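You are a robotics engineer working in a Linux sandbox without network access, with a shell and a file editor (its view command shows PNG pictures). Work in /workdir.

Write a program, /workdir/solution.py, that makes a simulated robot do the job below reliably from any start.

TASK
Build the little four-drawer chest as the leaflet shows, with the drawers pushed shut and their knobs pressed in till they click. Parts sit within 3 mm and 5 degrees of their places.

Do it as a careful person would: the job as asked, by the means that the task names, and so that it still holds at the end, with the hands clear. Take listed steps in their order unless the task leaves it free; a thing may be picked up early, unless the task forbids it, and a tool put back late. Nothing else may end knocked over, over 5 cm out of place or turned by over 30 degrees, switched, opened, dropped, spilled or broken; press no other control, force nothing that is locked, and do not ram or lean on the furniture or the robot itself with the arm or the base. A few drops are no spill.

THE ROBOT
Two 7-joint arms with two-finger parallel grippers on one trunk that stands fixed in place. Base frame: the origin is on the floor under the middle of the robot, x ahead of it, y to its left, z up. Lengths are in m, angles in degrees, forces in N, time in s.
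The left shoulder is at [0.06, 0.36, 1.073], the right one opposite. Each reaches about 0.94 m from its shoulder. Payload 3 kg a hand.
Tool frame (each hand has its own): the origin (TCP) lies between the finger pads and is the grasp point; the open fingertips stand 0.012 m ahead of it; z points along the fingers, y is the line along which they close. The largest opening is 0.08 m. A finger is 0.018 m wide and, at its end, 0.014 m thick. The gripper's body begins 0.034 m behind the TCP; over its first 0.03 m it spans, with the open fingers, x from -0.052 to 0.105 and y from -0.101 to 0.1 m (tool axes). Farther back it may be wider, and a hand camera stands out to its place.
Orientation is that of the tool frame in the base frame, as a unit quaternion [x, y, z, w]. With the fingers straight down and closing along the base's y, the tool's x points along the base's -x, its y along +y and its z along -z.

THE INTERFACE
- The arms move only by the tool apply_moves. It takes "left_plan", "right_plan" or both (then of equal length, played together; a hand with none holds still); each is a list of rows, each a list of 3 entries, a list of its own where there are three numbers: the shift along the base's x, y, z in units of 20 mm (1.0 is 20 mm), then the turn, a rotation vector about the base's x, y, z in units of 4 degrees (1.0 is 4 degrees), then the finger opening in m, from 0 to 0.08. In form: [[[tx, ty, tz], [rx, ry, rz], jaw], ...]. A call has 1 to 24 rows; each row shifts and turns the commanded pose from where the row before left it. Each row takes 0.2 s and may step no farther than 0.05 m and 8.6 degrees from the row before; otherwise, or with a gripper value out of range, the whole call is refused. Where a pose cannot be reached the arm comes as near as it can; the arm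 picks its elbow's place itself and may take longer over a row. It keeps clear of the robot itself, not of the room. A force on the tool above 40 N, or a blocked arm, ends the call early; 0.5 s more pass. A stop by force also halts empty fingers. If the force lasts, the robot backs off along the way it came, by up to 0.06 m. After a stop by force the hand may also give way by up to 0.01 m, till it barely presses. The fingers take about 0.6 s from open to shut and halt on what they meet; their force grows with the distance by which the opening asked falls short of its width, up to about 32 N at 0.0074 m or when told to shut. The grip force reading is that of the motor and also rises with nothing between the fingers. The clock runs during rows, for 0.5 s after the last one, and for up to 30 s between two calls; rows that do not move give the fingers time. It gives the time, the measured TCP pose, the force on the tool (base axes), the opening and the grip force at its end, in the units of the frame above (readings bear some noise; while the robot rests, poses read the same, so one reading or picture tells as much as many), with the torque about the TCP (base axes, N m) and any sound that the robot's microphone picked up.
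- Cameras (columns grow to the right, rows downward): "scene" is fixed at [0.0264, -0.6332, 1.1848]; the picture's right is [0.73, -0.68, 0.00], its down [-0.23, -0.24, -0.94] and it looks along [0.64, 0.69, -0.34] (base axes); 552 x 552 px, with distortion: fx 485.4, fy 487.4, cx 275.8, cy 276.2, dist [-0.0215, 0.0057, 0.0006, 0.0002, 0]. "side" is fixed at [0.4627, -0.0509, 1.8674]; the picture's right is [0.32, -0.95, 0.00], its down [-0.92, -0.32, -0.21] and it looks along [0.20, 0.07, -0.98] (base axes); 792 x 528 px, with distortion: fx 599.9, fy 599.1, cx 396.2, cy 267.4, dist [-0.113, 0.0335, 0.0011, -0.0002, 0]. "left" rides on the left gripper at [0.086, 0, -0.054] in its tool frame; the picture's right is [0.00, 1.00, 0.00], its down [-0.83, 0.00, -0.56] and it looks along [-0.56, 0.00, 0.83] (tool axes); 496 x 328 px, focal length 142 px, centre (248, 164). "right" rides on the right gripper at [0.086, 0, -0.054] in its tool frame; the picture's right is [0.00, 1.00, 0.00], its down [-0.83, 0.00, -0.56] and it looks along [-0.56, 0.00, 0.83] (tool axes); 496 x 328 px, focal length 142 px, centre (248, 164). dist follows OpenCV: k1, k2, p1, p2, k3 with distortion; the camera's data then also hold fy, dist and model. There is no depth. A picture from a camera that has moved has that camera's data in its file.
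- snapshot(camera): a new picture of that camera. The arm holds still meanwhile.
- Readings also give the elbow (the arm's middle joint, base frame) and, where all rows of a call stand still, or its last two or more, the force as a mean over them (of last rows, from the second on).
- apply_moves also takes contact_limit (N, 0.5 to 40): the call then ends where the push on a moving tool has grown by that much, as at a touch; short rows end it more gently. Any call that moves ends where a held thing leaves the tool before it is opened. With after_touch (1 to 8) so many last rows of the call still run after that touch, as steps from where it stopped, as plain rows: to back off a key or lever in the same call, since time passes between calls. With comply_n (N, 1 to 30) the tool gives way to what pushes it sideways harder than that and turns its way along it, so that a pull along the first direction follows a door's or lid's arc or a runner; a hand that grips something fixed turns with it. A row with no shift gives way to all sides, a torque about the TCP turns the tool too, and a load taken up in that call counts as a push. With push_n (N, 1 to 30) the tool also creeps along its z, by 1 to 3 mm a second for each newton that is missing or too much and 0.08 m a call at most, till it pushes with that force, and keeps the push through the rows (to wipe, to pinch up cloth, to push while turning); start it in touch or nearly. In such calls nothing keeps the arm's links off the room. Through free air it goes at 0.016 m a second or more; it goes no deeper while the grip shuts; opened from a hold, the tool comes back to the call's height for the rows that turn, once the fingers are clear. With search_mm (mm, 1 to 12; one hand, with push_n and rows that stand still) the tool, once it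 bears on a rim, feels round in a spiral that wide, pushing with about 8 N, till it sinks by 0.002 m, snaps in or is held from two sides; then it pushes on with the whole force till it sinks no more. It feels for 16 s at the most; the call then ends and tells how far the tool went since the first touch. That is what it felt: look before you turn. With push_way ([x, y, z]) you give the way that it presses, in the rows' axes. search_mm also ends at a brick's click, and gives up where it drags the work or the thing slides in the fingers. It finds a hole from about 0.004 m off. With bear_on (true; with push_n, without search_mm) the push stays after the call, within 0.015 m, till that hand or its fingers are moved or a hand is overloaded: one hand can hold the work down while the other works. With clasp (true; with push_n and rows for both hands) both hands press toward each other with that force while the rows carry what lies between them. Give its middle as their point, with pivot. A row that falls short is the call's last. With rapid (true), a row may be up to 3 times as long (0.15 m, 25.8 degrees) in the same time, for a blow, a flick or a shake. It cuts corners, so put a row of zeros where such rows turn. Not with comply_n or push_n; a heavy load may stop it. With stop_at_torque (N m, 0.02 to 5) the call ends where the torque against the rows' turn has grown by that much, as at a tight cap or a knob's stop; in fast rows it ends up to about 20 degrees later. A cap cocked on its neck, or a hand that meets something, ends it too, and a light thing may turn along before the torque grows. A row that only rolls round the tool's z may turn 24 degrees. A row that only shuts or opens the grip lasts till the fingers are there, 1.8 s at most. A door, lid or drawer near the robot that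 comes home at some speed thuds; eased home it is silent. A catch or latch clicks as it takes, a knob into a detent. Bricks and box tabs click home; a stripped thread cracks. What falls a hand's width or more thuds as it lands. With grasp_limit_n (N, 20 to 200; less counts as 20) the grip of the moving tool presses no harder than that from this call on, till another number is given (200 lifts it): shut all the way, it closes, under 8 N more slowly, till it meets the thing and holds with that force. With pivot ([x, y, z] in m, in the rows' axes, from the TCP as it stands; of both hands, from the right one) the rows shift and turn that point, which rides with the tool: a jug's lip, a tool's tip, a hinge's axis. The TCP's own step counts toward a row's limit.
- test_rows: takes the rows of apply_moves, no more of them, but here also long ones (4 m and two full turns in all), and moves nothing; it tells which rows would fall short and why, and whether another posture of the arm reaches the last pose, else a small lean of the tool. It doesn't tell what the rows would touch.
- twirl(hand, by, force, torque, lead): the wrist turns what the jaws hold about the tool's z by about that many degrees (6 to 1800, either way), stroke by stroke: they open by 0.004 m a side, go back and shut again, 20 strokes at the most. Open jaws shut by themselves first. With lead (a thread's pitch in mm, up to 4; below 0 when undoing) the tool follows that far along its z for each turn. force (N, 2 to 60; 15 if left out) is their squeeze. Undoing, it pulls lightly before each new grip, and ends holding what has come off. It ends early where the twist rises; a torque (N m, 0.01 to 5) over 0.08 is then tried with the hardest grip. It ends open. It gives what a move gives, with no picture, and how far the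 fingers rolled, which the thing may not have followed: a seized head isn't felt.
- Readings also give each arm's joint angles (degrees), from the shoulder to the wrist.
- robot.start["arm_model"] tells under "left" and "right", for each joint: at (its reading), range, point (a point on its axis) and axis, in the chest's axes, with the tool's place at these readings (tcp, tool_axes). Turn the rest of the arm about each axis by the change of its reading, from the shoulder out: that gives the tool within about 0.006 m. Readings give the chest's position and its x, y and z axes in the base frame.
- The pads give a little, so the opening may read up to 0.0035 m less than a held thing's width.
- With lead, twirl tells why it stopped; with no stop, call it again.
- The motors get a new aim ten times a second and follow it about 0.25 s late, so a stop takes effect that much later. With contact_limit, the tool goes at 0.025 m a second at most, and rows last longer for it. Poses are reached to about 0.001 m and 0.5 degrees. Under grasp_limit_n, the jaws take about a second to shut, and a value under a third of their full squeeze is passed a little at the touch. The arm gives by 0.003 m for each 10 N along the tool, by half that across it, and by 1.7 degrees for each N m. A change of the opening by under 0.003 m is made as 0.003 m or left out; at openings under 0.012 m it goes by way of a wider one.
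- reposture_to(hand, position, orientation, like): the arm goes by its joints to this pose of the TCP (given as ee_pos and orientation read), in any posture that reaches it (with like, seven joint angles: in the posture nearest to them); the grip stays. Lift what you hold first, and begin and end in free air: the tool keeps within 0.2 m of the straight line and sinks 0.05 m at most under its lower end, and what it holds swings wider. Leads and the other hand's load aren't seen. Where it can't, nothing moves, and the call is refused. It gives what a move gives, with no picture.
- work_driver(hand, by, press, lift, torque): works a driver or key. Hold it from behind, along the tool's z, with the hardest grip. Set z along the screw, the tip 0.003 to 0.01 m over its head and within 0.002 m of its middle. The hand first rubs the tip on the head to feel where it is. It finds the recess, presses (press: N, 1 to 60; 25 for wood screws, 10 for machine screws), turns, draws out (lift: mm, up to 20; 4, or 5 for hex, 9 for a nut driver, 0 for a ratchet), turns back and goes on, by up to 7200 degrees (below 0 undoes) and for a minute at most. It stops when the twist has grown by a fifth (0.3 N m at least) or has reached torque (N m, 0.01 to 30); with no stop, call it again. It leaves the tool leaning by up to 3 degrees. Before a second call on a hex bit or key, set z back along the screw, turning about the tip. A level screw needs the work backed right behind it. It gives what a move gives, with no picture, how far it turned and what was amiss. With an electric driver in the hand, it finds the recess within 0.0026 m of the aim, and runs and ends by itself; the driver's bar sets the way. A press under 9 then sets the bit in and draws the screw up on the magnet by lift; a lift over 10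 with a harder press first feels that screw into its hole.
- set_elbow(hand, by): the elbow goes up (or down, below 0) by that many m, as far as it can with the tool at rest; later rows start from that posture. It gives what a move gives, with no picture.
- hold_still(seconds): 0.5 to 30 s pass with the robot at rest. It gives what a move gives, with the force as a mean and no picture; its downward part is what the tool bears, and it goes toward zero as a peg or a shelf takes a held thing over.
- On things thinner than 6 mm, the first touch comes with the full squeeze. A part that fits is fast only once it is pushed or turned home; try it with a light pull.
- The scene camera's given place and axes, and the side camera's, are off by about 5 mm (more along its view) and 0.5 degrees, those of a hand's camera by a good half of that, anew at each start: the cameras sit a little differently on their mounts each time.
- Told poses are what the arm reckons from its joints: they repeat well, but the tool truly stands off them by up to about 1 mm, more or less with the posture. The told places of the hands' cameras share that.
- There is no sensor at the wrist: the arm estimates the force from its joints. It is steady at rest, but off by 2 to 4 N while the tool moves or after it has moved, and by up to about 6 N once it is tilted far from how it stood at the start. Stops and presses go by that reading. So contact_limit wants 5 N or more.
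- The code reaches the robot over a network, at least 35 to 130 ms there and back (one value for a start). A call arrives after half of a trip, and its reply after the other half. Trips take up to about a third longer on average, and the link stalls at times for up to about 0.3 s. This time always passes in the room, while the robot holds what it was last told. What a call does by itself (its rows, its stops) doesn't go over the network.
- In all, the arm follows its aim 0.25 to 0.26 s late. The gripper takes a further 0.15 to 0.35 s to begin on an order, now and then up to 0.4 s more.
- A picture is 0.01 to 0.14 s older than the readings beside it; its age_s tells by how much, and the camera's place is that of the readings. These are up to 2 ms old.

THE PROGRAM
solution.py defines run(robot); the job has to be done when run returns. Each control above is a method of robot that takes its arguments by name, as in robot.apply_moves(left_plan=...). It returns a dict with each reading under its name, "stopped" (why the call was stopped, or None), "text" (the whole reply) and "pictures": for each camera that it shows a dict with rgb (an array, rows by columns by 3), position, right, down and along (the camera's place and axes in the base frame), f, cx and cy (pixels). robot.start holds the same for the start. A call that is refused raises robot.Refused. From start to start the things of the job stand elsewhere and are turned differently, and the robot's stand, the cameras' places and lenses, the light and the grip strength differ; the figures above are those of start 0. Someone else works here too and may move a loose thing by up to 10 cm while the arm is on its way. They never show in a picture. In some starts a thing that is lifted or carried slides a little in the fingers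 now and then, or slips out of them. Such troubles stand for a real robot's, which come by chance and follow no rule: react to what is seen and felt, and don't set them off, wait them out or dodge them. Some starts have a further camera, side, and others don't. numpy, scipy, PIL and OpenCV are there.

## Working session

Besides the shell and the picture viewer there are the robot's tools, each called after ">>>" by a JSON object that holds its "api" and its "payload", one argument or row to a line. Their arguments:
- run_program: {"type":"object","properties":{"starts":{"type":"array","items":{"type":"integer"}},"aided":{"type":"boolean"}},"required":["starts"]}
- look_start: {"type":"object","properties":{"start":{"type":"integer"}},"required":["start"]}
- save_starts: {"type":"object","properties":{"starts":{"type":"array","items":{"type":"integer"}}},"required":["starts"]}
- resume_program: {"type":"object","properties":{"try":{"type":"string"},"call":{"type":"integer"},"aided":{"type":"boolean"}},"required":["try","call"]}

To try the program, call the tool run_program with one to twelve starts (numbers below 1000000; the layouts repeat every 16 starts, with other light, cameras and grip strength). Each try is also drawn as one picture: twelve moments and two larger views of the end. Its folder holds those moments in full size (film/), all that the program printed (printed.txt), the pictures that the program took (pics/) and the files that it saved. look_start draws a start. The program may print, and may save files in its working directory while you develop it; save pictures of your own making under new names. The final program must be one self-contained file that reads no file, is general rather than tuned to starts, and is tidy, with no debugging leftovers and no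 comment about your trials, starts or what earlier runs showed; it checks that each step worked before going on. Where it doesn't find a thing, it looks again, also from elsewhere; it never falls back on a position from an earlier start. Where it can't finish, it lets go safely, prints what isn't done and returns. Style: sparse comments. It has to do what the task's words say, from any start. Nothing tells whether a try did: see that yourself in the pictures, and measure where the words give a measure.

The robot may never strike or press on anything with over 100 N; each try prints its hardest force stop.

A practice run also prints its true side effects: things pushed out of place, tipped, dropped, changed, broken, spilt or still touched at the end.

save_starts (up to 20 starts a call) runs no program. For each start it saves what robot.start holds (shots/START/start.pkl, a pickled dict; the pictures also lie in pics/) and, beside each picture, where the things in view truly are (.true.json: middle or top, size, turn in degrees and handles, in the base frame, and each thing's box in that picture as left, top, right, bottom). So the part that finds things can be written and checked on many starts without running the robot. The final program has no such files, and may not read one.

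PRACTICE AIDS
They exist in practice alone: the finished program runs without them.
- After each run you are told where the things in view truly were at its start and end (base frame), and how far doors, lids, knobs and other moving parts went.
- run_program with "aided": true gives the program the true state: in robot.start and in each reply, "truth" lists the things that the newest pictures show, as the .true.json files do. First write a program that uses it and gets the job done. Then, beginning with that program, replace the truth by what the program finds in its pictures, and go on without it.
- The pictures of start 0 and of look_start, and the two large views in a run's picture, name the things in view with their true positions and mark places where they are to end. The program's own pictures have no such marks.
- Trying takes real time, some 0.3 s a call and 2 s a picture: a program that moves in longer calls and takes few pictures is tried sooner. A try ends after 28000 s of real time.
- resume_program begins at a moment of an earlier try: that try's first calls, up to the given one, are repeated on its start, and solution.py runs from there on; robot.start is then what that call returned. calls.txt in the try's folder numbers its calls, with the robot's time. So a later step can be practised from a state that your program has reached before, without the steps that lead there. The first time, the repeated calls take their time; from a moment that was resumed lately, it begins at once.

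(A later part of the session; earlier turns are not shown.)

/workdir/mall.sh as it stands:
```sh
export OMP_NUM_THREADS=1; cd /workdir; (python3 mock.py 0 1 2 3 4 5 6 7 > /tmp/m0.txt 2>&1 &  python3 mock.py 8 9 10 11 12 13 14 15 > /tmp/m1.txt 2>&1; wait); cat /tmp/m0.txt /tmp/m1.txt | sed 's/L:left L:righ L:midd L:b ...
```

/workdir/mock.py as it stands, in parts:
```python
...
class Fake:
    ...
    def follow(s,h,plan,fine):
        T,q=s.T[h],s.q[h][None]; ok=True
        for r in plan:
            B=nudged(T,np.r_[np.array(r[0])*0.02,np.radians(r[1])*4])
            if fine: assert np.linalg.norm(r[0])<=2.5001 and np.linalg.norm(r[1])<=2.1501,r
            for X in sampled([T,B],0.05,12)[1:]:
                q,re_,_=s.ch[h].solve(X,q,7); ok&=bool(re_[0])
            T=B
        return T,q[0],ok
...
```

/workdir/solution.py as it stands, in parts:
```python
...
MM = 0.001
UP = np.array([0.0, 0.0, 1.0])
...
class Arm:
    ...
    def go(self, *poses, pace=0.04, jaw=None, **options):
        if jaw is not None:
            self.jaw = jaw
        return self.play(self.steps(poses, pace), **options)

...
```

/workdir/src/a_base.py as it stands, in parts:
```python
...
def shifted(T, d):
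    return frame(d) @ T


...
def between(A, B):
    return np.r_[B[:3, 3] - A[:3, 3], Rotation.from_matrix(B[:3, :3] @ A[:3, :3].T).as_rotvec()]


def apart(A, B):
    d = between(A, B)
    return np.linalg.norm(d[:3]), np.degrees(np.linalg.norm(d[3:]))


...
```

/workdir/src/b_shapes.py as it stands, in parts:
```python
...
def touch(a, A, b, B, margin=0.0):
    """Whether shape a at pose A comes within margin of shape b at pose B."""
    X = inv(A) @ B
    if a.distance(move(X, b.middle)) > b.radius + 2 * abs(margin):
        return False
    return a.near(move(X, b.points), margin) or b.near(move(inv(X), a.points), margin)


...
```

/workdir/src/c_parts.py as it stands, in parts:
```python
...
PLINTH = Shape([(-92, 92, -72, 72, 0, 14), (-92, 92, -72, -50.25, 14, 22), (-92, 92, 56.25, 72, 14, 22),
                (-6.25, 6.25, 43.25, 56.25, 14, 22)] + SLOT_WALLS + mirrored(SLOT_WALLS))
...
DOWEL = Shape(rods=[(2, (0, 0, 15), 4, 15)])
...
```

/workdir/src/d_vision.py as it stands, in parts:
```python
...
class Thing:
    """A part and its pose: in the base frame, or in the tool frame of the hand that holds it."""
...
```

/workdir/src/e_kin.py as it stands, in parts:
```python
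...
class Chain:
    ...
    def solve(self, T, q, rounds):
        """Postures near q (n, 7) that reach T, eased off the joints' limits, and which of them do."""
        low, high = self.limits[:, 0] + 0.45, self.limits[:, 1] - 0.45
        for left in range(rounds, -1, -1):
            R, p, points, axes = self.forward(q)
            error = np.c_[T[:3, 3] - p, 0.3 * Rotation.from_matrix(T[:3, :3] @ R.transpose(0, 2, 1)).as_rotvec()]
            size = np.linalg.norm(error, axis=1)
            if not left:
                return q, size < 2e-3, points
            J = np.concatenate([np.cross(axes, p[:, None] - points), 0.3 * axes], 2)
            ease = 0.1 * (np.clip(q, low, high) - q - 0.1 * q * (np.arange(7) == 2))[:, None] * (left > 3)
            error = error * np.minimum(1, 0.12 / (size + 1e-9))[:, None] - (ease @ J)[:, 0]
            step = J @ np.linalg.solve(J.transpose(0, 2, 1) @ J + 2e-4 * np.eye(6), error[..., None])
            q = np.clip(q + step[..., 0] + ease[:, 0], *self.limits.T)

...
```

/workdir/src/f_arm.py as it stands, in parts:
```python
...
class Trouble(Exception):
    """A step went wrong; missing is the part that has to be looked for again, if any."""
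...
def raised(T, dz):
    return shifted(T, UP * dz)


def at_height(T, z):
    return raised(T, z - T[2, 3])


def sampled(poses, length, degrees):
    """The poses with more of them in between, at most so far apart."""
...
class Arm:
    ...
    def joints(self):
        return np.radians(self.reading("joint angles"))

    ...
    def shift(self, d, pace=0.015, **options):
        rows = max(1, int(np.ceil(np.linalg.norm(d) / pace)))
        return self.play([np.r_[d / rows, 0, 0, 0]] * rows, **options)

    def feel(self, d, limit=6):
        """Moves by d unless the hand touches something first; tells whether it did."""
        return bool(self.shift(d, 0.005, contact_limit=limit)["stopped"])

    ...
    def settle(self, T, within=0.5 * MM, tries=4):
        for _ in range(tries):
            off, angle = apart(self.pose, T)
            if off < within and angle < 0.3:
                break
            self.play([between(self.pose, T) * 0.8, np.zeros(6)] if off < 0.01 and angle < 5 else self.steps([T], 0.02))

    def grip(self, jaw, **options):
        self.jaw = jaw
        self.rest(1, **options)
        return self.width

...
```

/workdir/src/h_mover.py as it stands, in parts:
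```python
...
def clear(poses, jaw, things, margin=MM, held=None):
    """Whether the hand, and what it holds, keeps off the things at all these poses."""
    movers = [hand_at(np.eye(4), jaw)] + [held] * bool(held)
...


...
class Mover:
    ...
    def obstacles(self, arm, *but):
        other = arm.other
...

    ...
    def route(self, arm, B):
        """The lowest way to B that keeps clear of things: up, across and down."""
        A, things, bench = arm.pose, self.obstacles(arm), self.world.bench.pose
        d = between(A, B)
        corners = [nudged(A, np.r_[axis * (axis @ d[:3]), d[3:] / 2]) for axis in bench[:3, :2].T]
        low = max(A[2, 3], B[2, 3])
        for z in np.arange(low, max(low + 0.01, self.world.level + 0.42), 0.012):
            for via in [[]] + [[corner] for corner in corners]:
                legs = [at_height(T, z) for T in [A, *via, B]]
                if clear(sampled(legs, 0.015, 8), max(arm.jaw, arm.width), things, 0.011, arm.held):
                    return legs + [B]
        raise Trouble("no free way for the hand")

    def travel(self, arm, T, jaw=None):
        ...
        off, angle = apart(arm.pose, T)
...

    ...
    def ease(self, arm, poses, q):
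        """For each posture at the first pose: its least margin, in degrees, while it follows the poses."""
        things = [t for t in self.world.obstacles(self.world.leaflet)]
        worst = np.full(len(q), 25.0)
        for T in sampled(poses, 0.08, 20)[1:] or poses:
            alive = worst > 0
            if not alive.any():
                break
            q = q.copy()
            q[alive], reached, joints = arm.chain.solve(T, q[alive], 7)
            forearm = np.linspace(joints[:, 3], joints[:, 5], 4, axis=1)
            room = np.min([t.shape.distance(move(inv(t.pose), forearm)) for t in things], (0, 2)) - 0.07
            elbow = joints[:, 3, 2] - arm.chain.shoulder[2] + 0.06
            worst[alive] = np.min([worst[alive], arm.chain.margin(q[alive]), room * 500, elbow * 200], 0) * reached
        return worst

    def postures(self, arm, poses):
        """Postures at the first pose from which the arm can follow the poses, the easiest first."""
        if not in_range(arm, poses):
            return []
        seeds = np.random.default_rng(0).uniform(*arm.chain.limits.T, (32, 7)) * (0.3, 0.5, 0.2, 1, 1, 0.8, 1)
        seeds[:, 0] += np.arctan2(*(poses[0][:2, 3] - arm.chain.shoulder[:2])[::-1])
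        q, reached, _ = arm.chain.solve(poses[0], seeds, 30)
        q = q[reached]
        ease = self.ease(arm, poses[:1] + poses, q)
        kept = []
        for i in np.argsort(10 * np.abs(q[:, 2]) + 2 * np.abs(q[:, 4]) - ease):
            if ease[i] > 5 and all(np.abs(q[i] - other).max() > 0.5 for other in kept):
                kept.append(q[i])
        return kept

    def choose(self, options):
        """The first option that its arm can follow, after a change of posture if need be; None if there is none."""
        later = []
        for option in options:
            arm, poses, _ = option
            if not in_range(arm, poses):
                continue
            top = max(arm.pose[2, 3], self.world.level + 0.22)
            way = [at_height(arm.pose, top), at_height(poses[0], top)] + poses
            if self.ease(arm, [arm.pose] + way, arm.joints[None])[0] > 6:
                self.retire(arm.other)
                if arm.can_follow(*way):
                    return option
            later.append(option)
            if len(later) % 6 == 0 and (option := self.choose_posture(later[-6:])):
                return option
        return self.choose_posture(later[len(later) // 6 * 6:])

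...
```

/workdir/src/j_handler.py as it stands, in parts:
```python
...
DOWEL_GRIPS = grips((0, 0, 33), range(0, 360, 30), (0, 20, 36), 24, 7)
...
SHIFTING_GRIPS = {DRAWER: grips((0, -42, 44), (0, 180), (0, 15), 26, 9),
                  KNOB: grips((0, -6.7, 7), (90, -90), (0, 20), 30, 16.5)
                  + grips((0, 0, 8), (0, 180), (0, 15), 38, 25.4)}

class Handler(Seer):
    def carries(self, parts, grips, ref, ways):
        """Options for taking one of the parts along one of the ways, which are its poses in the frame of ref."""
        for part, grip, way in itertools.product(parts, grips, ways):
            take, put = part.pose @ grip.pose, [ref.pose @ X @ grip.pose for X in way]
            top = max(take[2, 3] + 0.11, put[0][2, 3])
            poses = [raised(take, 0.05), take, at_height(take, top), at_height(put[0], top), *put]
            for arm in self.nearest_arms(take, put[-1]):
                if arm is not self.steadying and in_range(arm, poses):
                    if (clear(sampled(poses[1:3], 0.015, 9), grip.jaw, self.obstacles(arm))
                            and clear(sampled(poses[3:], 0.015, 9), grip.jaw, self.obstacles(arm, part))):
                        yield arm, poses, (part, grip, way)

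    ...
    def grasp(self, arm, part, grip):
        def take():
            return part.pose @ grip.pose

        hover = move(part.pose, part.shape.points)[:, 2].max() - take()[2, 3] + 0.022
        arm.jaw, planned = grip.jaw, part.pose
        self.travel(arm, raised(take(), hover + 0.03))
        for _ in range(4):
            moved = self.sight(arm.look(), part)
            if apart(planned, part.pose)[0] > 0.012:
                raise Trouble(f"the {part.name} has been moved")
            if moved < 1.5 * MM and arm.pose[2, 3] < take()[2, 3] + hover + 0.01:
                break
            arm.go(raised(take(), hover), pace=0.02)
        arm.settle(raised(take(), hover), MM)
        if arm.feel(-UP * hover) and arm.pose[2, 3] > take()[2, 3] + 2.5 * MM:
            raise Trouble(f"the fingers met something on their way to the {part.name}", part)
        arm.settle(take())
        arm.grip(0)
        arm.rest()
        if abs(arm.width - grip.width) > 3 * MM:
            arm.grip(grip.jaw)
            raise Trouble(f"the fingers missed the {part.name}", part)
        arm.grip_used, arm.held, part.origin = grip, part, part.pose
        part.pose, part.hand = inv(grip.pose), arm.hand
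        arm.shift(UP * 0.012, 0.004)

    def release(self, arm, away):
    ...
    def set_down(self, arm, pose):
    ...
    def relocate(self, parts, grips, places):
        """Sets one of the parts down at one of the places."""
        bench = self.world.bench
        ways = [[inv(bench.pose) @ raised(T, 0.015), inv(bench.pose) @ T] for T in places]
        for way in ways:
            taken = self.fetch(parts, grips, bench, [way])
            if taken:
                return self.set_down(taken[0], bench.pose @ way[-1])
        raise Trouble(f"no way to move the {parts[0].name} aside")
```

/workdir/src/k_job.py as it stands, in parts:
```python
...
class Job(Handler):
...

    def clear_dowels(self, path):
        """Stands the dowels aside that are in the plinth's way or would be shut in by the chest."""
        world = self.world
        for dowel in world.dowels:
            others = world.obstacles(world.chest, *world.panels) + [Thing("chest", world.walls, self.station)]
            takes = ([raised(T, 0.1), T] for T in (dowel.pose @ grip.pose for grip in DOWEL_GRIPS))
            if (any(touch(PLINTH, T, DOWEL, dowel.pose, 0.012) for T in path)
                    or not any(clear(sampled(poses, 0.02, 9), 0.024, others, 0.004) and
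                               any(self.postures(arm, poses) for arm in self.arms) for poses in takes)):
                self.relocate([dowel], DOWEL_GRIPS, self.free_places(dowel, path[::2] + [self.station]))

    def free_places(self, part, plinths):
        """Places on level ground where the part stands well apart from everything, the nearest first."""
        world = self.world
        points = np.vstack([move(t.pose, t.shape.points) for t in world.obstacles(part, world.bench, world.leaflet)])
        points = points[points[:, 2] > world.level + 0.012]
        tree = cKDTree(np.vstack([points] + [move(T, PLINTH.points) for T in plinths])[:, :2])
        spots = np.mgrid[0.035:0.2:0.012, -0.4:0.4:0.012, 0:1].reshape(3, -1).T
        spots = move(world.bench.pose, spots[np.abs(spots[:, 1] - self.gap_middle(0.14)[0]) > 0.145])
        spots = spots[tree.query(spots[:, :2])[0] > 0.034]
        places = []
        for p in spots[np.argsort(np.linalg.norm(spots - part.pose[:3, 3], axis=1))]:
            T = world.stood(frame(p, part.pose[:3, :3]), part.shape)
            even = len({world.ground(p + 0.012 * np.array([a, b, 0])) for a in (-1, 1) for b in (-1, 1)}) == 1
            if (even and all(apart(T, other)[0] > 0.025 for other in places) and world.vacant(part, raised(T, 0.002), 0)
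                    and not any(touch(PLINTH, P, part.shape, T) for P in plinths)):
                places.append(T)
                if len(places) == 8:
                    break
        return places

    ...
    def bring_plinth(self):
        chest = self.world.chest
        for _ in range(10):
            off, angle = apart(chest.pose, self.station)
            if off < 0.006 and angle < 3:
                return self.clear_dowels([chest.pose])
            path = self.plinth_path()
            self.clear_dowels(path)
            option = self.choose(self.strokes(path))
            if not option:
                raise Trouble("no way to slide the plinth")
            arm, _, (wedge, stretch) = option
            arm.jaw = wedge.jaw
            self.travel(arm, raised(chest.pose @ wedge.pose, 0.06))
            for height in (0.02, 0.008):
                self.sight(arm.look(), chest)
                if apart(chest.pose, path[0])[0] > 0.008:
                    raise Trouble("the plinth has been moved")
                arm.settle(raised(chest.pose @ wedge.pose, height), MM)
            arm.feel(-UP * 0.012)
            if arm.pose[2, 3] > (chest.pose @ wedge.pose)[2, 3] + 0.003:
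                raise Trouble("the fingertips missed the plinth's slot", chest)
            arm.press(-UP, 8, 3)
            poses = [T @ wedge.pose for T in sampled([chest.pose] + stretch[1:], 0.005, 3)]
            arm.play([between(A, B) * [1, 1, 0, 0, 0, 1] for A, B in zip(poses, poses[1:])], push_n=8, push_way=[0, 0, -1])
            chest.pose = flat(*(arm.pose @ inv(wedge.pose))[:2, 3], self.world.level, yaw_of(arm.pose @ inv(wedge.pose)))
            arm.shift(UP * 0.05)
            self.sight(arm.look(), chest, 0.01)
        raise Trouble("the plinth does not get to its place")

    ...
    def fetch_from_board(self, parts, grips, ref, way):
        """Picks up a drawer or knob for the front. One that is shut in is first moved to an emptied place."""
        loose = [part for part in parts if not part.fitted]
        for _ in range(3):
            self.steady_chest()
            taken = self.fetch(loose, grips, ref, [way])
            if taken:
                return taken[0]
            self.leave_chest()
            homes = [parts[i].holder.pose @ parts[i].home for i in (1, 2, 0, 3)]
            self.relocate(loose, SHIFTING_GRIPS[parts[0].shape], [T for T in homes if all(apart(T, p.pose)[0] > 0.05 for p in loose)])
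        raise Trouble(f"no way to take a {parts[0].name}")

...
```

```bash
cd /workdir && python3 - <<'EOF'
s=open('src/e_kin.py').read()
s=s.replace('''        for left in range(rounds, -1, -1):
''','''        for left in range(rounds, -7, -1):
''').replace('''            if not left:
''','''            if left == -6 or left < 3 and ((size < 1e-3) | (size > 0.02)).all():
''').replace("(left > 3)","(left > 2)")
open('src/e_kin.py','w').write(s)

s=open('src/h_mover.py').read()
s=s.replace("if ease[i] > 5 and","if ease[i] > 3 and").replace("arm.joints[None])[0] > 6:","arm.joints[None])[0] > 3:").replace("q[alive], 7)","q[alive], 5)")
s=s.replace('''        low = max(A[2, 3], B[2, 3])
        for z in np.arange(low, max(low + 0.01, self.world.level + 0.42), 0.012):
            for via in [[]] + [[corner] for corner in corners]:
                legs = [at_height(T, z) for T in [A, *via, B]]
                if clear(sampled(legs, 0.015, 8), max(arm.jaw, arm.width), things, 0.011, arm.held):
                    return legs + [B]
''','''        low, jaw = max(A[2, 3], B[2, 3]), max(arm.jaw, arm.width)
        for margin in (0.011, 0.002):
            for z in np.arange(low, max(low + 0.01, self.world.level + 0.42), 0.012):
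                if z > low + 0.01 and not clear([at_height(A, z), at_height(B, z)], jaw, things, 0):
                    break
                for via in [[]] + [[corner] for corner in corners]:
                    legs = [at_height(T, z) for T in [A, *via, B]]
                    if clear(sampled(legs, 0.015, 8), jaw, things, margin, arm.held):
                        return legs + [B]
''')
open('src/h_mover.py','w').write(s)

s=open('src/j_handler.py').read()
s=s.replace('''class Handler(Seer):
''','''def backed(T, height):
    """The tool drawn back along its fingers till it is so much higher."""
    return shifted(T, T[:3, 2] * height / T[2, 2])


def lifted(take):
    """Where the tool takes a thing first: up, and a hand that leans far also back, from under what overhangs it."""
    return backed(raised(take, 0.012), 0.03 * (take[2, 2] > -0.72))


class Handler(Seer):
''')
s=s.replace('''            poses = [raised(take, 0.05), take, at_height(take, top), at_height(put[0], top), *put]
''','''            poses = [backed(take, 0.055), take, lifted(take), at_height(lifted(take), top), at_height(put[0], top), *put]
''')
s=s.replace('''                    if (clear(sampled(poses[1:3], 0.015, 9), grip.jaw, self.obstacles(arm))
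                            and clear(sampled(poses[3:], 0.015, 9), grip.jaw, self.obstacles(arm, part))):
''','''                    taking = [raised(poses[0], 0.08)] + poses[:4]
                    if (clear(sampled(taking[2::-1] + taking[1:], 0.015, 9), grip.jaw, self.obstacles(arm))
                            and clear(sampled(poses[4:], 0.015, 9), grip.jaw, self.obstacles(arm, part))):
''')
s=s.replace("self.travel(arm, raised(take(), hover + 0.03))","self.travel(arm, backed(take(), max(hover + 0.02, 0.055)))")
s=s.replace("arm.go(raised(take(), hover), pace=0.02)","arm.go(backed(take(), hover), pace=0.02)")
s=s.replace('''        arm.settle(raised(take(), hover), MM)
        if arm.feel(-UP * hover) and''','''        arm.settle(backed(take(), hover))
        if arm.feel(between(arm.pose, take())[:3]) and''')
s=s.replace('''        arm.shift(UP * 0.012, 0.004)
''','''        taken = arm.pose
        arm.go(raised(taken, 0.012), lifted(taken), pace=0.008)
''')
open('src/j_handler.py','w').write(s)

s=open('src/k_job.py').read()
i=s.index("    def clear_dowels"); j=s.index("    def free_places")
s=s[:i]+'''    def clear_dowels(self, path):
        """Stands the dowels aside that are in the plinth's way or would be shut in by the chest."""
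        world = self.world
        for dowel in world.dowels:
            others, walls = world.obstacles(world.chest, *world.panels), Thing("chest", world.walls, self.station)
            takes = ([backed(T, 0.06), T, raised(T, 0.11)] for T in (dowel.pose @ grip.pose for grip in DOWEL_GRIPS))
            in_way = any(touch(PLINTH, T, DOWEL, dowel.pose, 0.01) for T in path)
            if in_way or not any(clear(poses, 0.024, others) and clear(sampled(poses, 0.02, 9), 0.024, [walls], 0.005)
                                 and any(self.postures(arm, poses) for arm in self.arms) for poses in takes):
                if not self.relocate([dowel], DOWEL_GRIPS, self.free_places(dowel, path[::2])) and in_way:
                    raise Trouble("a dowel is in the plinth's way")

'''+s[j:]
s=s.replace("return self.clear_dowels([chest.pose])","self.station = chest.pose\n                return self.clear_dowels([chest.pose])")
s=s.replace('''            self.relocate(loose, SHIFTING_GRIPS[parts[0].shape], [T for T in homes if all(apart(T, p.pose)[0] > 0.05 for p in loose)])
''','''            emptied = [T for T in homes if all(apart(T, part.pose)[0] > 0.05 for part in loose)]
            if not self.relocate(loose, SHIFTING_GRIPS[parts[0].shape], emptied):
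                break
''')
open('src/k_job.py','w').write(s)
s=open('src/j_handler.py').read()
s=s.replace('''                return self.set_down(taken[0], bench.pose @ way[-1])
        raise Trouble(f"no way to move the {parts[0].name} aside")
''','''                self.set_down(taken[0], bench.pose @ way[-1])
                return True
''')
open('src/j_handler.py','w').write(s)
s=open('mock.py').read()
s=s.replace("solve(X,q,7)","solve(X,q,5)")
open('mock.py','w').write(s)
EOF
sed -i "s/s\/R:knob R:knob R:knob R:knob\/KNOBS\//s\/R:knob R:knob R:knob R:knob\/KNOBS\/; s\/ station([0-9 ]*) 0.[0-9]s\/\/; s\/hold(-*0 42 t0)\/H\/g/" mall.sh; bash mall.sh
```

```text
== 0 stroke(39) PANELS L:dowe L:dowe L:top H R:draw R:draw R:draw    !short right [513.    16.18 855.  ] r[180. -47.  -0.] [  -7.   35.   52.  128. -113.   52.  -51.]
R:draw* down H R:draw* KNOBS*    !short right [ 586.02 -339.4   822.3 ] r[180. -47.  -0.] [-160.  -23.  164.  132. -164.   21.    9.]
   !short right [ 621.73 -339.4   789.  ] r[180. -47.  -0.] [-162.  -31.  164.  124. -164.   21.   11.]
   !short right [ 645.  -339.4  767.3] r[180. -47.  -0.] [-163.  -37.  164.  118. -164.   21.   12.]
   !short right [ 612.83 -339.4   809.3 ] r[180. -47.  -0.] [-162.  -27.  164.  127. -164.   20.   10.]
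   !short right [568.5  45.1 844.3] r[180. -47.  -0.] [-95. -46. 129. 115. -74.   3. -53.]
| sim 596 real 6
== 1 TROUBLE no place to build the chest at | sim 46 real 3
== 2 R:dowe down R:dowe down stroke(38) PANELS L:dowe R:dowe L:top H R:draw R:draw R:draw    !short right [513.    14.63 855.  ] r[180. -47.  -0.] [  -7.   35.   52.  128. -113.   52.  -51.]
R:draw* down H R:draw* KNOBS*    !short right [ 586.02 -339.4   822.3 ] r[180. -47.  -0.] [-160.  -22.  164.  132. -164.   21.    9.]
   !short right [ 621.73 -339.4   789.  ] r[180. -47.  -0.] [-162.  -31.  164.  124. -164.   21.   11.]
   !short right [ 645.  -339.4  767.3] r[180. -47.  -0.] [-163.  -37.  164.  119. -164.   21.   12.]
   !short right [ 612.83 -339.4   809.3 ] r[180. -47.  -0.] [-162.  -27.  164.  127. -164.   20.   10.]
   !short right [568.5   43.42 844.3 ] r[180. -47.  -0.] [-95. -46. 128. 115. -74.   2. -52.]
| sim 654 real 7
== 3    !short left [ 695.     22.75 1060.  ] r[-180.   15. -130.] [ 44.  31. -16.  78.  -7.  69.  82.]
station(135 22 0) 0.1s R:dowe* down stroke(36) stroke(12) PANELS L:dowe L:dowe L:top H R:draw* R:draw R:draw R:draw* down H R:draw* KNOBS*    !short right [ 636.02 -339.4   822.3 ] r[180. -47.  -0.] [ -22.   29.   22.  123. -164.   18.  -25.]
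| sim 639 real 6
== 4 R:dowe down stroke(46) PANELS L:dowe L:dowe L:top H R:draw R:draw    !short right [ 679.52 -317.    845.  ] r[180. -47.  -0.] [ -12.   31.   14.  114. -157.   12.  -28.]
R:draw    !short right [ 679.52 -390.    845.  ] r[180. -47.  -0.] [ -32.   34.   26.  113. -164.   11.  -32.]
   !short right [513.   -38.13 855.  ] r[180. -47.   0.] [ -26.   41.   65.  136. -121.   57.  -54.]
R:draw* down H R:draw R:knob R:knob R:knob*    !short right [ 586.02 -316.4   822.3 ] r[180. -47.  -0.] [  -2.   22.    6.  133. -164.   22.  -10.]
   !short right [ 621.73 -316.4   789.  ] r[180. -47.  -0.] [ -16.   32.   18.  125. -164.   24.  -22.]
R:knob* | sim 627 real 6
== 5 L:dowe down L:dowe down stroke(51) PANELS L:dowe L:dowe L:top H R:draw R:draw R:draw R:draw* down H R:draw* R:knob R:knob R:knob down H R:knob* R:knob down H R:knob* | sim 742 real 8
== 6 stroke(12) PANELS L:dowe L:dowe L:top H R:draw* R:draw R:draw    !short right [513.   14.5 855. ] r[180.   -47.     0.19] [ -10.   38.   56.  128. -114.   54.  -52.]
R:draw* down H R:draw* R:knob R:knob R:knob*    !short right [ 586.21 -272.15  822.3 ] r[180. -47.   2.] [-148.  -24.  159.  131. -164.   19.    7.]
   !short right [ 621.9 -270.9  789. ] r[180. -47.   2.] [-152.  -32.  163.  122. -164.   19.    8.]
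   !short right [ 645.16 -270.09  767.3 ] r[180. -47.   2.] [-154.  -38.  164.  116. -164.   19.    9.]
   !short right [ 613.01 -271.22  809.3 ] r[180. -47.   2.] [-152.  -29.  163.  125. -164.   18.    6.]
   !short right [568.5   30.79 793.3 ] r[180. -47.  -0.] [-86. -74. 111. 103. -96. -20.  -8.]
   !short right [ 571.5 -249.6 1060. ] r[180. -47.  -0.] [ -65.  -16.   70.  126. -148.  -14.  -17.]
R:knob*    !short right [ 588.76 -345.11  822.3 ] r[180. -47.   2.] [-162.  -23.  164.  132. -164.   21.   11.]
   !short right [ 624.45 -343.86  789.  ] r[180. -47.   2.] [-163.  -31.  164.  124. -164.   22.   13.]
   !short right [ 647.71 -343.05  767.3 ] r[180. -47.   2.] [-164.  -37.  164.  118. -164.   22.   14.]
   !short right [ 615.55 -344.17  809.3 ] r[180. -47.   2.] [-163.  -27.  164.  127. -164.   21.   12.]
   !short right [568.5   42.99 844.3 ] r[180.   -47.     0.12] [-94. -46. 128. 115. -74.   1. -53.]
| sim 595 real 5
== 7    !short left [ 695.     27.75 1060.  ] r[-180.   15. -130.] [ 43.  31. -15.  79.  -7.  68.  82.]
station(135 22 0) 0.1s L:dowe* down stroke(11) PANELS L:dowe L:dowe L:top H R:draw* R:draw R:draw R:draw* down H R:draw KNOBS*    !short right [ 636.02 -339.4   822.3 ] r[180. -47.  -0.] [ -22.   29.   22.  123. -164.   18.  -25.]
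| sim 609 real 6
== 8    !short left [ 695.     24.61 1060.  ] r[-180.   15. -130.] [ 43.  31. -16.  79.  -7.  69.  82.]
station(135 19 0) 0.1s L:dowe* down stroke(11) stroke(10) PANELS L:dowe R:dowe L:top H R:draw* R:draw R:draw R:draw* down H R:draw* KNOBS**    !short right [ 625.86 -341.79  822.3 ] r[180. -47.   1.] [ -30.   30.   28.  125. -164.   20.  -29.]
| sim 629 real 6
== 9    !short left [ 695.     21.13 1060.  ] r[-180.   15. -130.] [ 44.  32. -16.  78.  -7.  69.  82.]
station(135 21 0) 0.1s R:dowe* down stroke(20) stroke(12) PANELS L:dowe L:dowe L:top H R:draw* R:draw R:draw R:draw* down H R:draw KNOBS*    !short right [ 636.02 -339.4   822.3 ] r[180. -47.  -0.] [ -22.   29.   22.  123. -164.   18.  -25.]
| sim 636 real 6
== 10 R:dowe down stroke(24) PANELS L:dowe L:dowe L:top H R:draw R:draw R:draw R:draw* down H R:draw* KNOBS down H R:knob | sim 655 real 6
== 11    !short left [ 695.     22.44 1060.  ] r[-180.   15. -130.] [ 44.  31. -17.  78.  -7.  69.  82.]
station(135 20 0) 0.1s L:dowe* down stroke(21) stroke(13) PANELS L:dowe L:dowe L:top H R:draw** R:draw R:draw R:draw* down H R:draw KNOBS*    !short right [ 636.02 -339.4   822.3 ] r[180. -47.  -0.] [ -22.   29.   22.  123. -164.   18.  -25.]
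| sim 646 real 8
== 12 L:dowe down stroke(19) L:left L:righ L:midd R:back R:dowe L:dowe L:top H R:draw* R:draw    !short right [ 679.52 -367.    845.  ] r[180. -47.  -0.] [ -29.   33.   26.  114. -160.   12.  -35.]
   !short right [513.  -69.4 804. ] r[180. -47.   0.] [ -23.   44.   57.  136. -130.   57.  -48.]
R:draw R:draw* down H R:draw* R:knob R:knob* R:knob*    !short right [ 586.02 -366.4   822.3 ] r[180. -47.  -0.] [ -23.   23.   20.  133. -164.   21.  -14.]
   !short right [ 621.73 -366.4   789.  ] r[180. -47.  -0.] [ -39.   37.   34.  125. -164.   24.  -34.]
   !short right [ 645.  -366.4  767.3] r[180. -47.  -0.] [ -44.   45.   38.  120. -163.   25.  -45.]
R:knob* | sim 659 real 7
== 13    !short left [ 695.     26.67 1060.  ] r[-180.   15. -130.] [ 43.  31. -16.  79.  -7.  68.  82.]
station(135 23 0) 0.1s L:dowe* down R:dowe down stroke(33) PANELS L:dowe R:dowe L:top*    !short left [849. 362. 837.] r[180.   0.  90.] [ -0.  64.   1.  52.  -0.  64. -90.]
H R:draw    !short right [563.   102.89 804.  ] r[180. -47.  -0.] [  96.   63.  -52.  113.    5.   -1. -111.]
```

```bash
cd /workdir; wc -l src/*; cat build.py; cat devlib.py
```

```text
   77 src/a_base.py
  120 src/b_shapes.py
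   25 src/c_parts.py
  242 src/d_vision.py
  111 src/d_visionb.py
   46 src/e_kin.py
  154 src/f_arm.py
  166 src/g_world.py
  154 src/h_mover.py
   88 src/i_seer.py
  156 src/j_handler.py
  332 src/k_job.py
 1671 total
import glob,sys
if len(sys.argv)>1:
    s=''.join(open(f).read() for f in sorted(glob.glob('/workdir/src/[a-z]_*.py')))+open('/workdir/devlib.py').read()+'\n'+open(sys.argv[1]).read()
else:
    s=''.join(open(f).read() for f in sorted(glob.glob('/workdir/src/[a-z]_*.py')))
compile(s,'solution.py','exec')
open('/workdir/solution.py','w').write(s)

import pickle
np.set_printoptions(suppress=True,linewidth=200)
def show(T):
    return '%s r%s'%(np.round(T[:3,3]*1000,1),np.round(Rotation.from_matrix(T[:3,:3]).as_euler('xyz',degrees=True),1))
def truth_things(truth):
    out=[]
    for t in [t for t in truth if 'foot_top_z' in t]:
        x,y,z=t['centre']; T=flat(x,y,t['foot_top_z'][0],t['yaw']); n=t['name']
        m={'chest plinth':(PLINTH,mm(0,0,0)),'left side panel':(LEFT_SIDE,mm(-3,0,0)),'right side panel':(RIGHT_SIDE,mm(3,0,0)),'middle panel':(MIDDLE,mm(0,0,0)),'back panel':(BACK,mm(0,0,0)),'dowel':(DOWEL,mm(0,0,0)),'chest top':(TOP,mm(0,0,0)),'small drawer':(DRAWER,mm(0,0,0)),'drawer knob':(KNOB,mm(0,0,10))}
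        if n in m: out.append(Thing(n,m[n][0],T@m[n][1]))
    return out
def tr(arm,name):
    return [(t['centre'],t['yaw'],t['tilt']) for t in arm.state['truth'] if t['name']==name]
def say(arm,tag,r=None):
    extra='' if r is None else ' | '.join(l for l in r['text'].split('\n') if not l.startswith(('left_','right_','chest','time_s','left joints','right joints')))
    print(tag,show(arm.pose),'F',arm.force,'M',arm.reading('torque'),'w',arm.width,extra)
_call=Arm.call
def _traced(self,control,**a):
    r=_call(self,control,**a)
    extra=' | '.join(l for l in r['text'].split('\n') if not l.startswith(('left_','right_','chest','time_s','left joints','right joints','stops so far')))
    opts={k:v for k,v in a.items() if not k.endswith('_plan') and k not in('like','orientation','position')}
    n=len(a.get(self.hand+'_plan',[]))
    with open('trace.txt','a') as f: f.write('%.1f %s %s n%d %s %s F%s w%.4f %s\n'%(r['time_s'],self.hand[0],control[:5],n,opts or '',show(self.pose),self.force,self.width,extra[:200]))
    return r
Arm.call=_traced
_LOG=[]
_View=View.__init__
def _logged(self,picture,eye,jaw,other_tool=None):
    _View(self,picture,eye,jaw,other_tool)
    d={k:(np.asarray(v,np.uint8) if k=='rgb' else v) for k,v in picture.items()}
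    with open('views.pkl','ab') as f: pickle.dump((eye.hand,d,jaw,other_tool,eye.pose),f)
View.__init__=_logged
```

```bash
cd /workdir; cat src/a_base.py src/b_shapes.py src/c_parts.py
```

```text
"""Builds the four-drawer chest. Parts are found by fitting their edges to the hand cameras' pictures."""
import copy
import functools
import itertools
import re
from collections import namedtuple

import cv2
import numpy as np
from scipy import fft, ndimage
from scipy.spatial import cKDTree
from scipy.spatial.transform import Rotation

MM = 0.001
UP = np.array([0.0, 0.0, 1.0])
HANDS = ("left", "right")


# ---------------------------------------------------------------- frames

def frame(p=(0, 0, 0), R=None):
    T = np.eye(4)
    T[:3, 3] = p
    if R is not None:
        T[:3, :3] = R
    return T


def mm(x, y, z):
    return frame(np.array([x, y, z]) * MM)


def turn(axis, degrees):
    return frame(R=Rotation.from_euler(axis, degrees, degrees=True).as_matrix())


def inv(T):
    return frame(-T[:3, :3].T @ T[:3, 3], T[:3, :3].T)


def move(T, points):
    return np.asarray(points) @ T[:3, :3].T + T[:3, 3]


def shifted(T, d):
    return frame(d) @ T


def nudged(T, step):
    """T shifted by step[:3] and turned about its own origin by step[3:], in its parent's axes."""
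    return frame(T[:3, 3] + step[:3], Rotation.from_rotvec(step[3:]).as_matrix() @ T[:3, :3])


def between(A, B):
    return np.r_[B[:3, 3] - A[:3, 3], Rotation.from_matrix(B[:3, :3] @ A[:3, :3].T).as_rotvec()]


def apart(A, B):
    d = between(A, B)
    return np.linalg.norm(d[:3]), np.degrees(np.linalg.norm(d[3:]))


def yaw_of(T):
    return np.degrees(np.arctan2(T[1, 0], T[0, 0]))


def flat(x, y, z, yaw):
    return frame((x, y, z)) @ turn("z", yaw)


def wrap(degrees):
    return (degrees + 180) % 360 - 180


def unit(v):
    return v / np.maximum(np.linalg.norm(v, axis=-1, keepdims=True), 1e-12)


# ---------------------------------------------------------------- shapes

class Shape:
    """Boxes (x0, x1, y0, y1, z0, z1), rods and hole rims (axis, centre, radius[, half length]), bare lines. In mm."""

    def __init__(self, boxes=(), rods=(), holes=(), wires=(), step=2.0):
        self.given_rods, self.given_holes = rods, holes
        self.boxes = np.array(boxes, float).reshape(-1, 3, 2) * MM
        self.rods = [(a, np.array(c) * MM, r * MM, h * MM) for a, c, r, h in rods]
        lines = self._box_edges(step * MM)
        for axis, centre, radius, half in self.rods:
            for sign in (-1, 1):
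                end = np.eye(3)[axis] * sign
                lines.append(self._ring(axis, centre + end * half, radius, end, 1))
        for axis, centre, radius in holes:
            centre, side = np.array(centre) * MM, np.eye(3)[axis]
            out = -side if self.holds(centre[None] + side * 2e-4)[0] else side
            lines.append(self._ring(axis, centre, radius * MM, out, 0))
        for a, b in np.array(wires) * MM:
            lines.append((np.linspace(a, b, 8), np.tile(unit(b - a), (8, 1)), np.zeros((8, 3))))
        self.points, self.tangents, self.outward = (np.vstack([l[i] for l in lines]) for i in range(3))
        self.line = np.concatenate([np.full(len(l[0]), i) for i, l in enumerate(lines)])
        self.low, self.high = self.points.min(0), self.points.max(0)
        halves = [(c, np.where(np.arange(3) == a, h, r)) for a, c, r, h in self.rods]
        self.solids = np.vstack([self.boxes] + [np.c_[c - h, c + h][None] for c, h in halves])
        self.middle, self.radius = (self.low + self.high) / 2, np.linalg.norm(self.high - self.low) / 2

    @staticmethod
    def _ring(axis, centre, radius, end, bulge):
        a = np.linspace(0, 2 * np.pi, 24, endpoint=False)[:, None]
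        u, v = np.eye(3)[(axis + 1) % 3], np.eye(3)[(axis + 2) % 3]
        radial = np.cos(a) * u + np.sin(a) * v
        return centre + radius * radial, np.cos(a) * v - np.sin(a) * u, end + bulge * radial

    def _box_edges(self, step):
        spans = {}
        for box, axis in itertools.product(self.boxes, range(3)):
            for a, b in itertools.product(box[(axis + 1) % 3], box[(axis + 2) % 3]):
                spans.setdefault((axis, round(a, 6), round(b, 6)), []).extend(box[axis])
        lines = []
        for (axis, a, b), ends in spans.items():
            t, u, v = np.eye(3)[[axis, (axis + 1) % 3, (axis + 2) % 3]]
            count = max(1, int(round((max(ends) - min(ends)) / step)))
            along = min(ends) + (np.arange(count) + 0.503) / count * (max(ends) - min(ends))
            points = along[:, None] * t + a * u + b * v
            corners = np.array([u + v, u - v, v - u, -u - v])
            filled = np.array([self.holds(points + 5e-5 * c) for c in corners]).T
            keep = filled.sum(1) % 2 == 1
            if keep.any():
                lines.append((points[keep], np.tile(t, (keep.sum(), 1)), -(filled @ corners)[keep]))
        return lines

    def holds(self, points):
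        p = points[:, None]
        return ((p > self.boxes[..., 0]) & (p < self.boxes[..., 1])).all(2).any(1)

    def near(self, points, margin):
        p = points[((points > self.low - margin) & (points < self.high + margin)).all(1)][:, None]
        return ((p > self.solids[..., 0] - margin) & (p < self.solids[..., 1] + margin)).all(2).any()

    def distance(self, points):
        """From points to the shape's bounding box."""
        return np.linalg.norm(points - np.clip(points, self.low, self.high), axis=-1)

    def outline(self, eye):
        """Edge samples as seen from eye: the fixed ones and the rods' two sides."""
        parts = [(self.points, self.tangents, self.outward, self.line)]
        for i, (axis, centre, radius, half) in enumerate(self.rods):
            t = np.eye(3)[axis]
            across = (eye - centre) * (1 - t)
            lean = min(radius / np.linalg.norm(across), 1.0)
            along = np.linspace(-half, half, max(3, int(2 * half / MM)))[1:-1, None] * t
            for sign in (-1, 1):
                out = lean * unit(across) + sign * np.sqrt(1 - lean ** 2) * np.cross(t, unit(across))
                parts.append((centre + radius * out + along, np.tile(t, (len(along), 1)),
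                              np.tile(out, (len(along), 1)), np.full(len(along), 900 + 2 * i + (sign > 0))))
        return [np.concatenate(column) for column in zip(*parts)]

    def hides(self, eye, points):
        hidden = boxes_hide(self.boxes, eye, points)
        for axis, centre, radius, half in self.rods:
            side = np.arange(3) != axis
            o, d = eye - centre, points - eye + 1e-12
            a, b = (d[:, side] ** 2).sum(1), d[:, side] @ o[side]
            root = np.sqrt(np.maximum(b * b - a * (o[side] @ o[side] - radius ** 2), 0))
            caps = (np.array([[-half], [half]]) - o[axis]) / d[:, axis]
            near, far = np.maximum((-b - root) / a, caps.min(0)), np.minimum((root - b) / a, caps.max(0))
            hidden |= (near < far) & (near < 1) & (far > 0)
        return hidden


def boxes_hide(boxes, eye, points):
    t = (boxes[None] - eye[:, None]) / (points - eye + 1e-12)[:, None, :, None]
    near, far = np.minimum(t[..., 0], t[..., 1]).max(2), np.maximum(t[..., 0], t[..., 1]).min(2)
    return ((near < far) & (near < 1) & (far > 0)).any(1)


def touch(a, A, b, B, margin=0.0):
    """Whether shape a at pose A comes within margin of shape b at pose B."""
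    X = inv(A) @ B
    if a.distance(move(X, b.middle)) > b.radius + 2 * abs(margin):
        return False
    return a.near(move(X, b.points), margin) or b.near(move(inv(X), a.points), margin)


def mirrored(boxes):
    return [(-b[1], -b[0]) + tuple(b[2:]) for b in boxes]


def joined(members, step=2.0):
    """One shape of several, each given with a pose that is square to the axes."""
    boxes, rods, holes = [], [], []
    for shape, T in members:
        boxes += [np.sort(move(T, box.T), 0).T.ravel().round(6) / MM for box in shape.boxes]
        for kept, given in ((rods, shape.given_rods), (holes, shape.given_holes)):
            kept += [(np.abs(T[:3, axis]).argmax(), move(T, np.array(centre) * MM) / MM, *sizes)
                     for axis, centre, *sizes in given]
    return Shape(boxes, rods, holes, step=step)


# Parts in their own axes: x to the right as seen from the chest's front, y to the back, z up from the foot.
PITCH = 67.3
SLOT_WALLS = [(6.25, PITCH - 6.25, -50.25, 56.25, 14, 22), (PITCH + 6.25, 92, -50.25, 56.25, 14, 22)]
PLINTH = Shape([(-92, 92, -72, 72, 0, 14), (-92, 92, -72, -50.25, 14, 22), (-92, 92, 56.25, 72, 14, 22),
                (-6.25, 6.25, 43.25, 56.25, 14, 22)] + SLOT_WALLS + mirrored(SLOT_WALLS))
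SIDE_BOXES = [(-6, 6, -53, 41, 0, 104), (-6, 1, 41, 47.6, 0, 104), (-6, 6, 47.6, 53, 0, 104), (6, 12, -50, 40, 54, 59)]
LEFT_SIDE = Shape(SIDE_BOXES, holes=[(2, (0, -3, 104), 4.25)])
RIGHT_SIDE = Shape(mirrored(SIDE_BOXES), holes=[(2, (0, -3, 104), 4.25)])
MIDDLE = Shape([(-6, 6, -46.5, 46.5, 0, 104), (-12, 12, -43.5, 46.5, 54, 59)])
BACK = Shape([(-65.5, 65.5, -3, 3, 0, 95.5)])
DOWEL = Shape(rods=[(2, (0, 0, 15), 4, 15)])
TOP = Shape([(-86, 86, -60, 60, 0, 14)], rods=[(0, (0, 0, 31), 7, 39)],
            holes=[(2, (-PITCH, 0, 14), 4.25), (2, (PITCH, 0, 14), 4.25)])
DRAWER_WALL = [(22.5, 27, -37.5, 46.5, 0, 43.5)]
DRAWER = Shape([(-27, 27, -46.5, -37.5, 0, 43.5), (-22.5, 22.5, 42, 46.5, 0, 40.5), (-22.5, 22.5, -37.5, 42, 0, 4)]
               + DRAWER_WALL + mirrored(DRAWER_WALL), holes=[(1, (0, -46.5, 22), 3)])
KNOB = Shape(rods=[(1, (0, -6.7, 0), 9, 6), (1, (0, 2.3, 0), 5, 3), (1, (0, 9, 0), 3, 3.7)])

RAILS = [(x + a, x + b, -123, -44, 9, 35) for x in (-99, -34, 31.5) for a, b in ((-12, -6.5), (6.5, 12))]
RACK = Shape([(-144, 145, -155, 155, 0, 9), (94, 130, 30, 130, 9, 21), (98, 103, -115, -25, 9, 35.5),
              (109.6, 114.6, -115, -25, 9, 35.5)] + RAILS, step=4)
BOARD = Shape([(-138, 138, -123.5, 123.5, 0, 9)], step=4)
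BENCH = Shape([(-25, 600, -650, 650, -40, 0)], step=8)
COLUMNS = (-109.5, -36.5, 36.5, 109.5)
```

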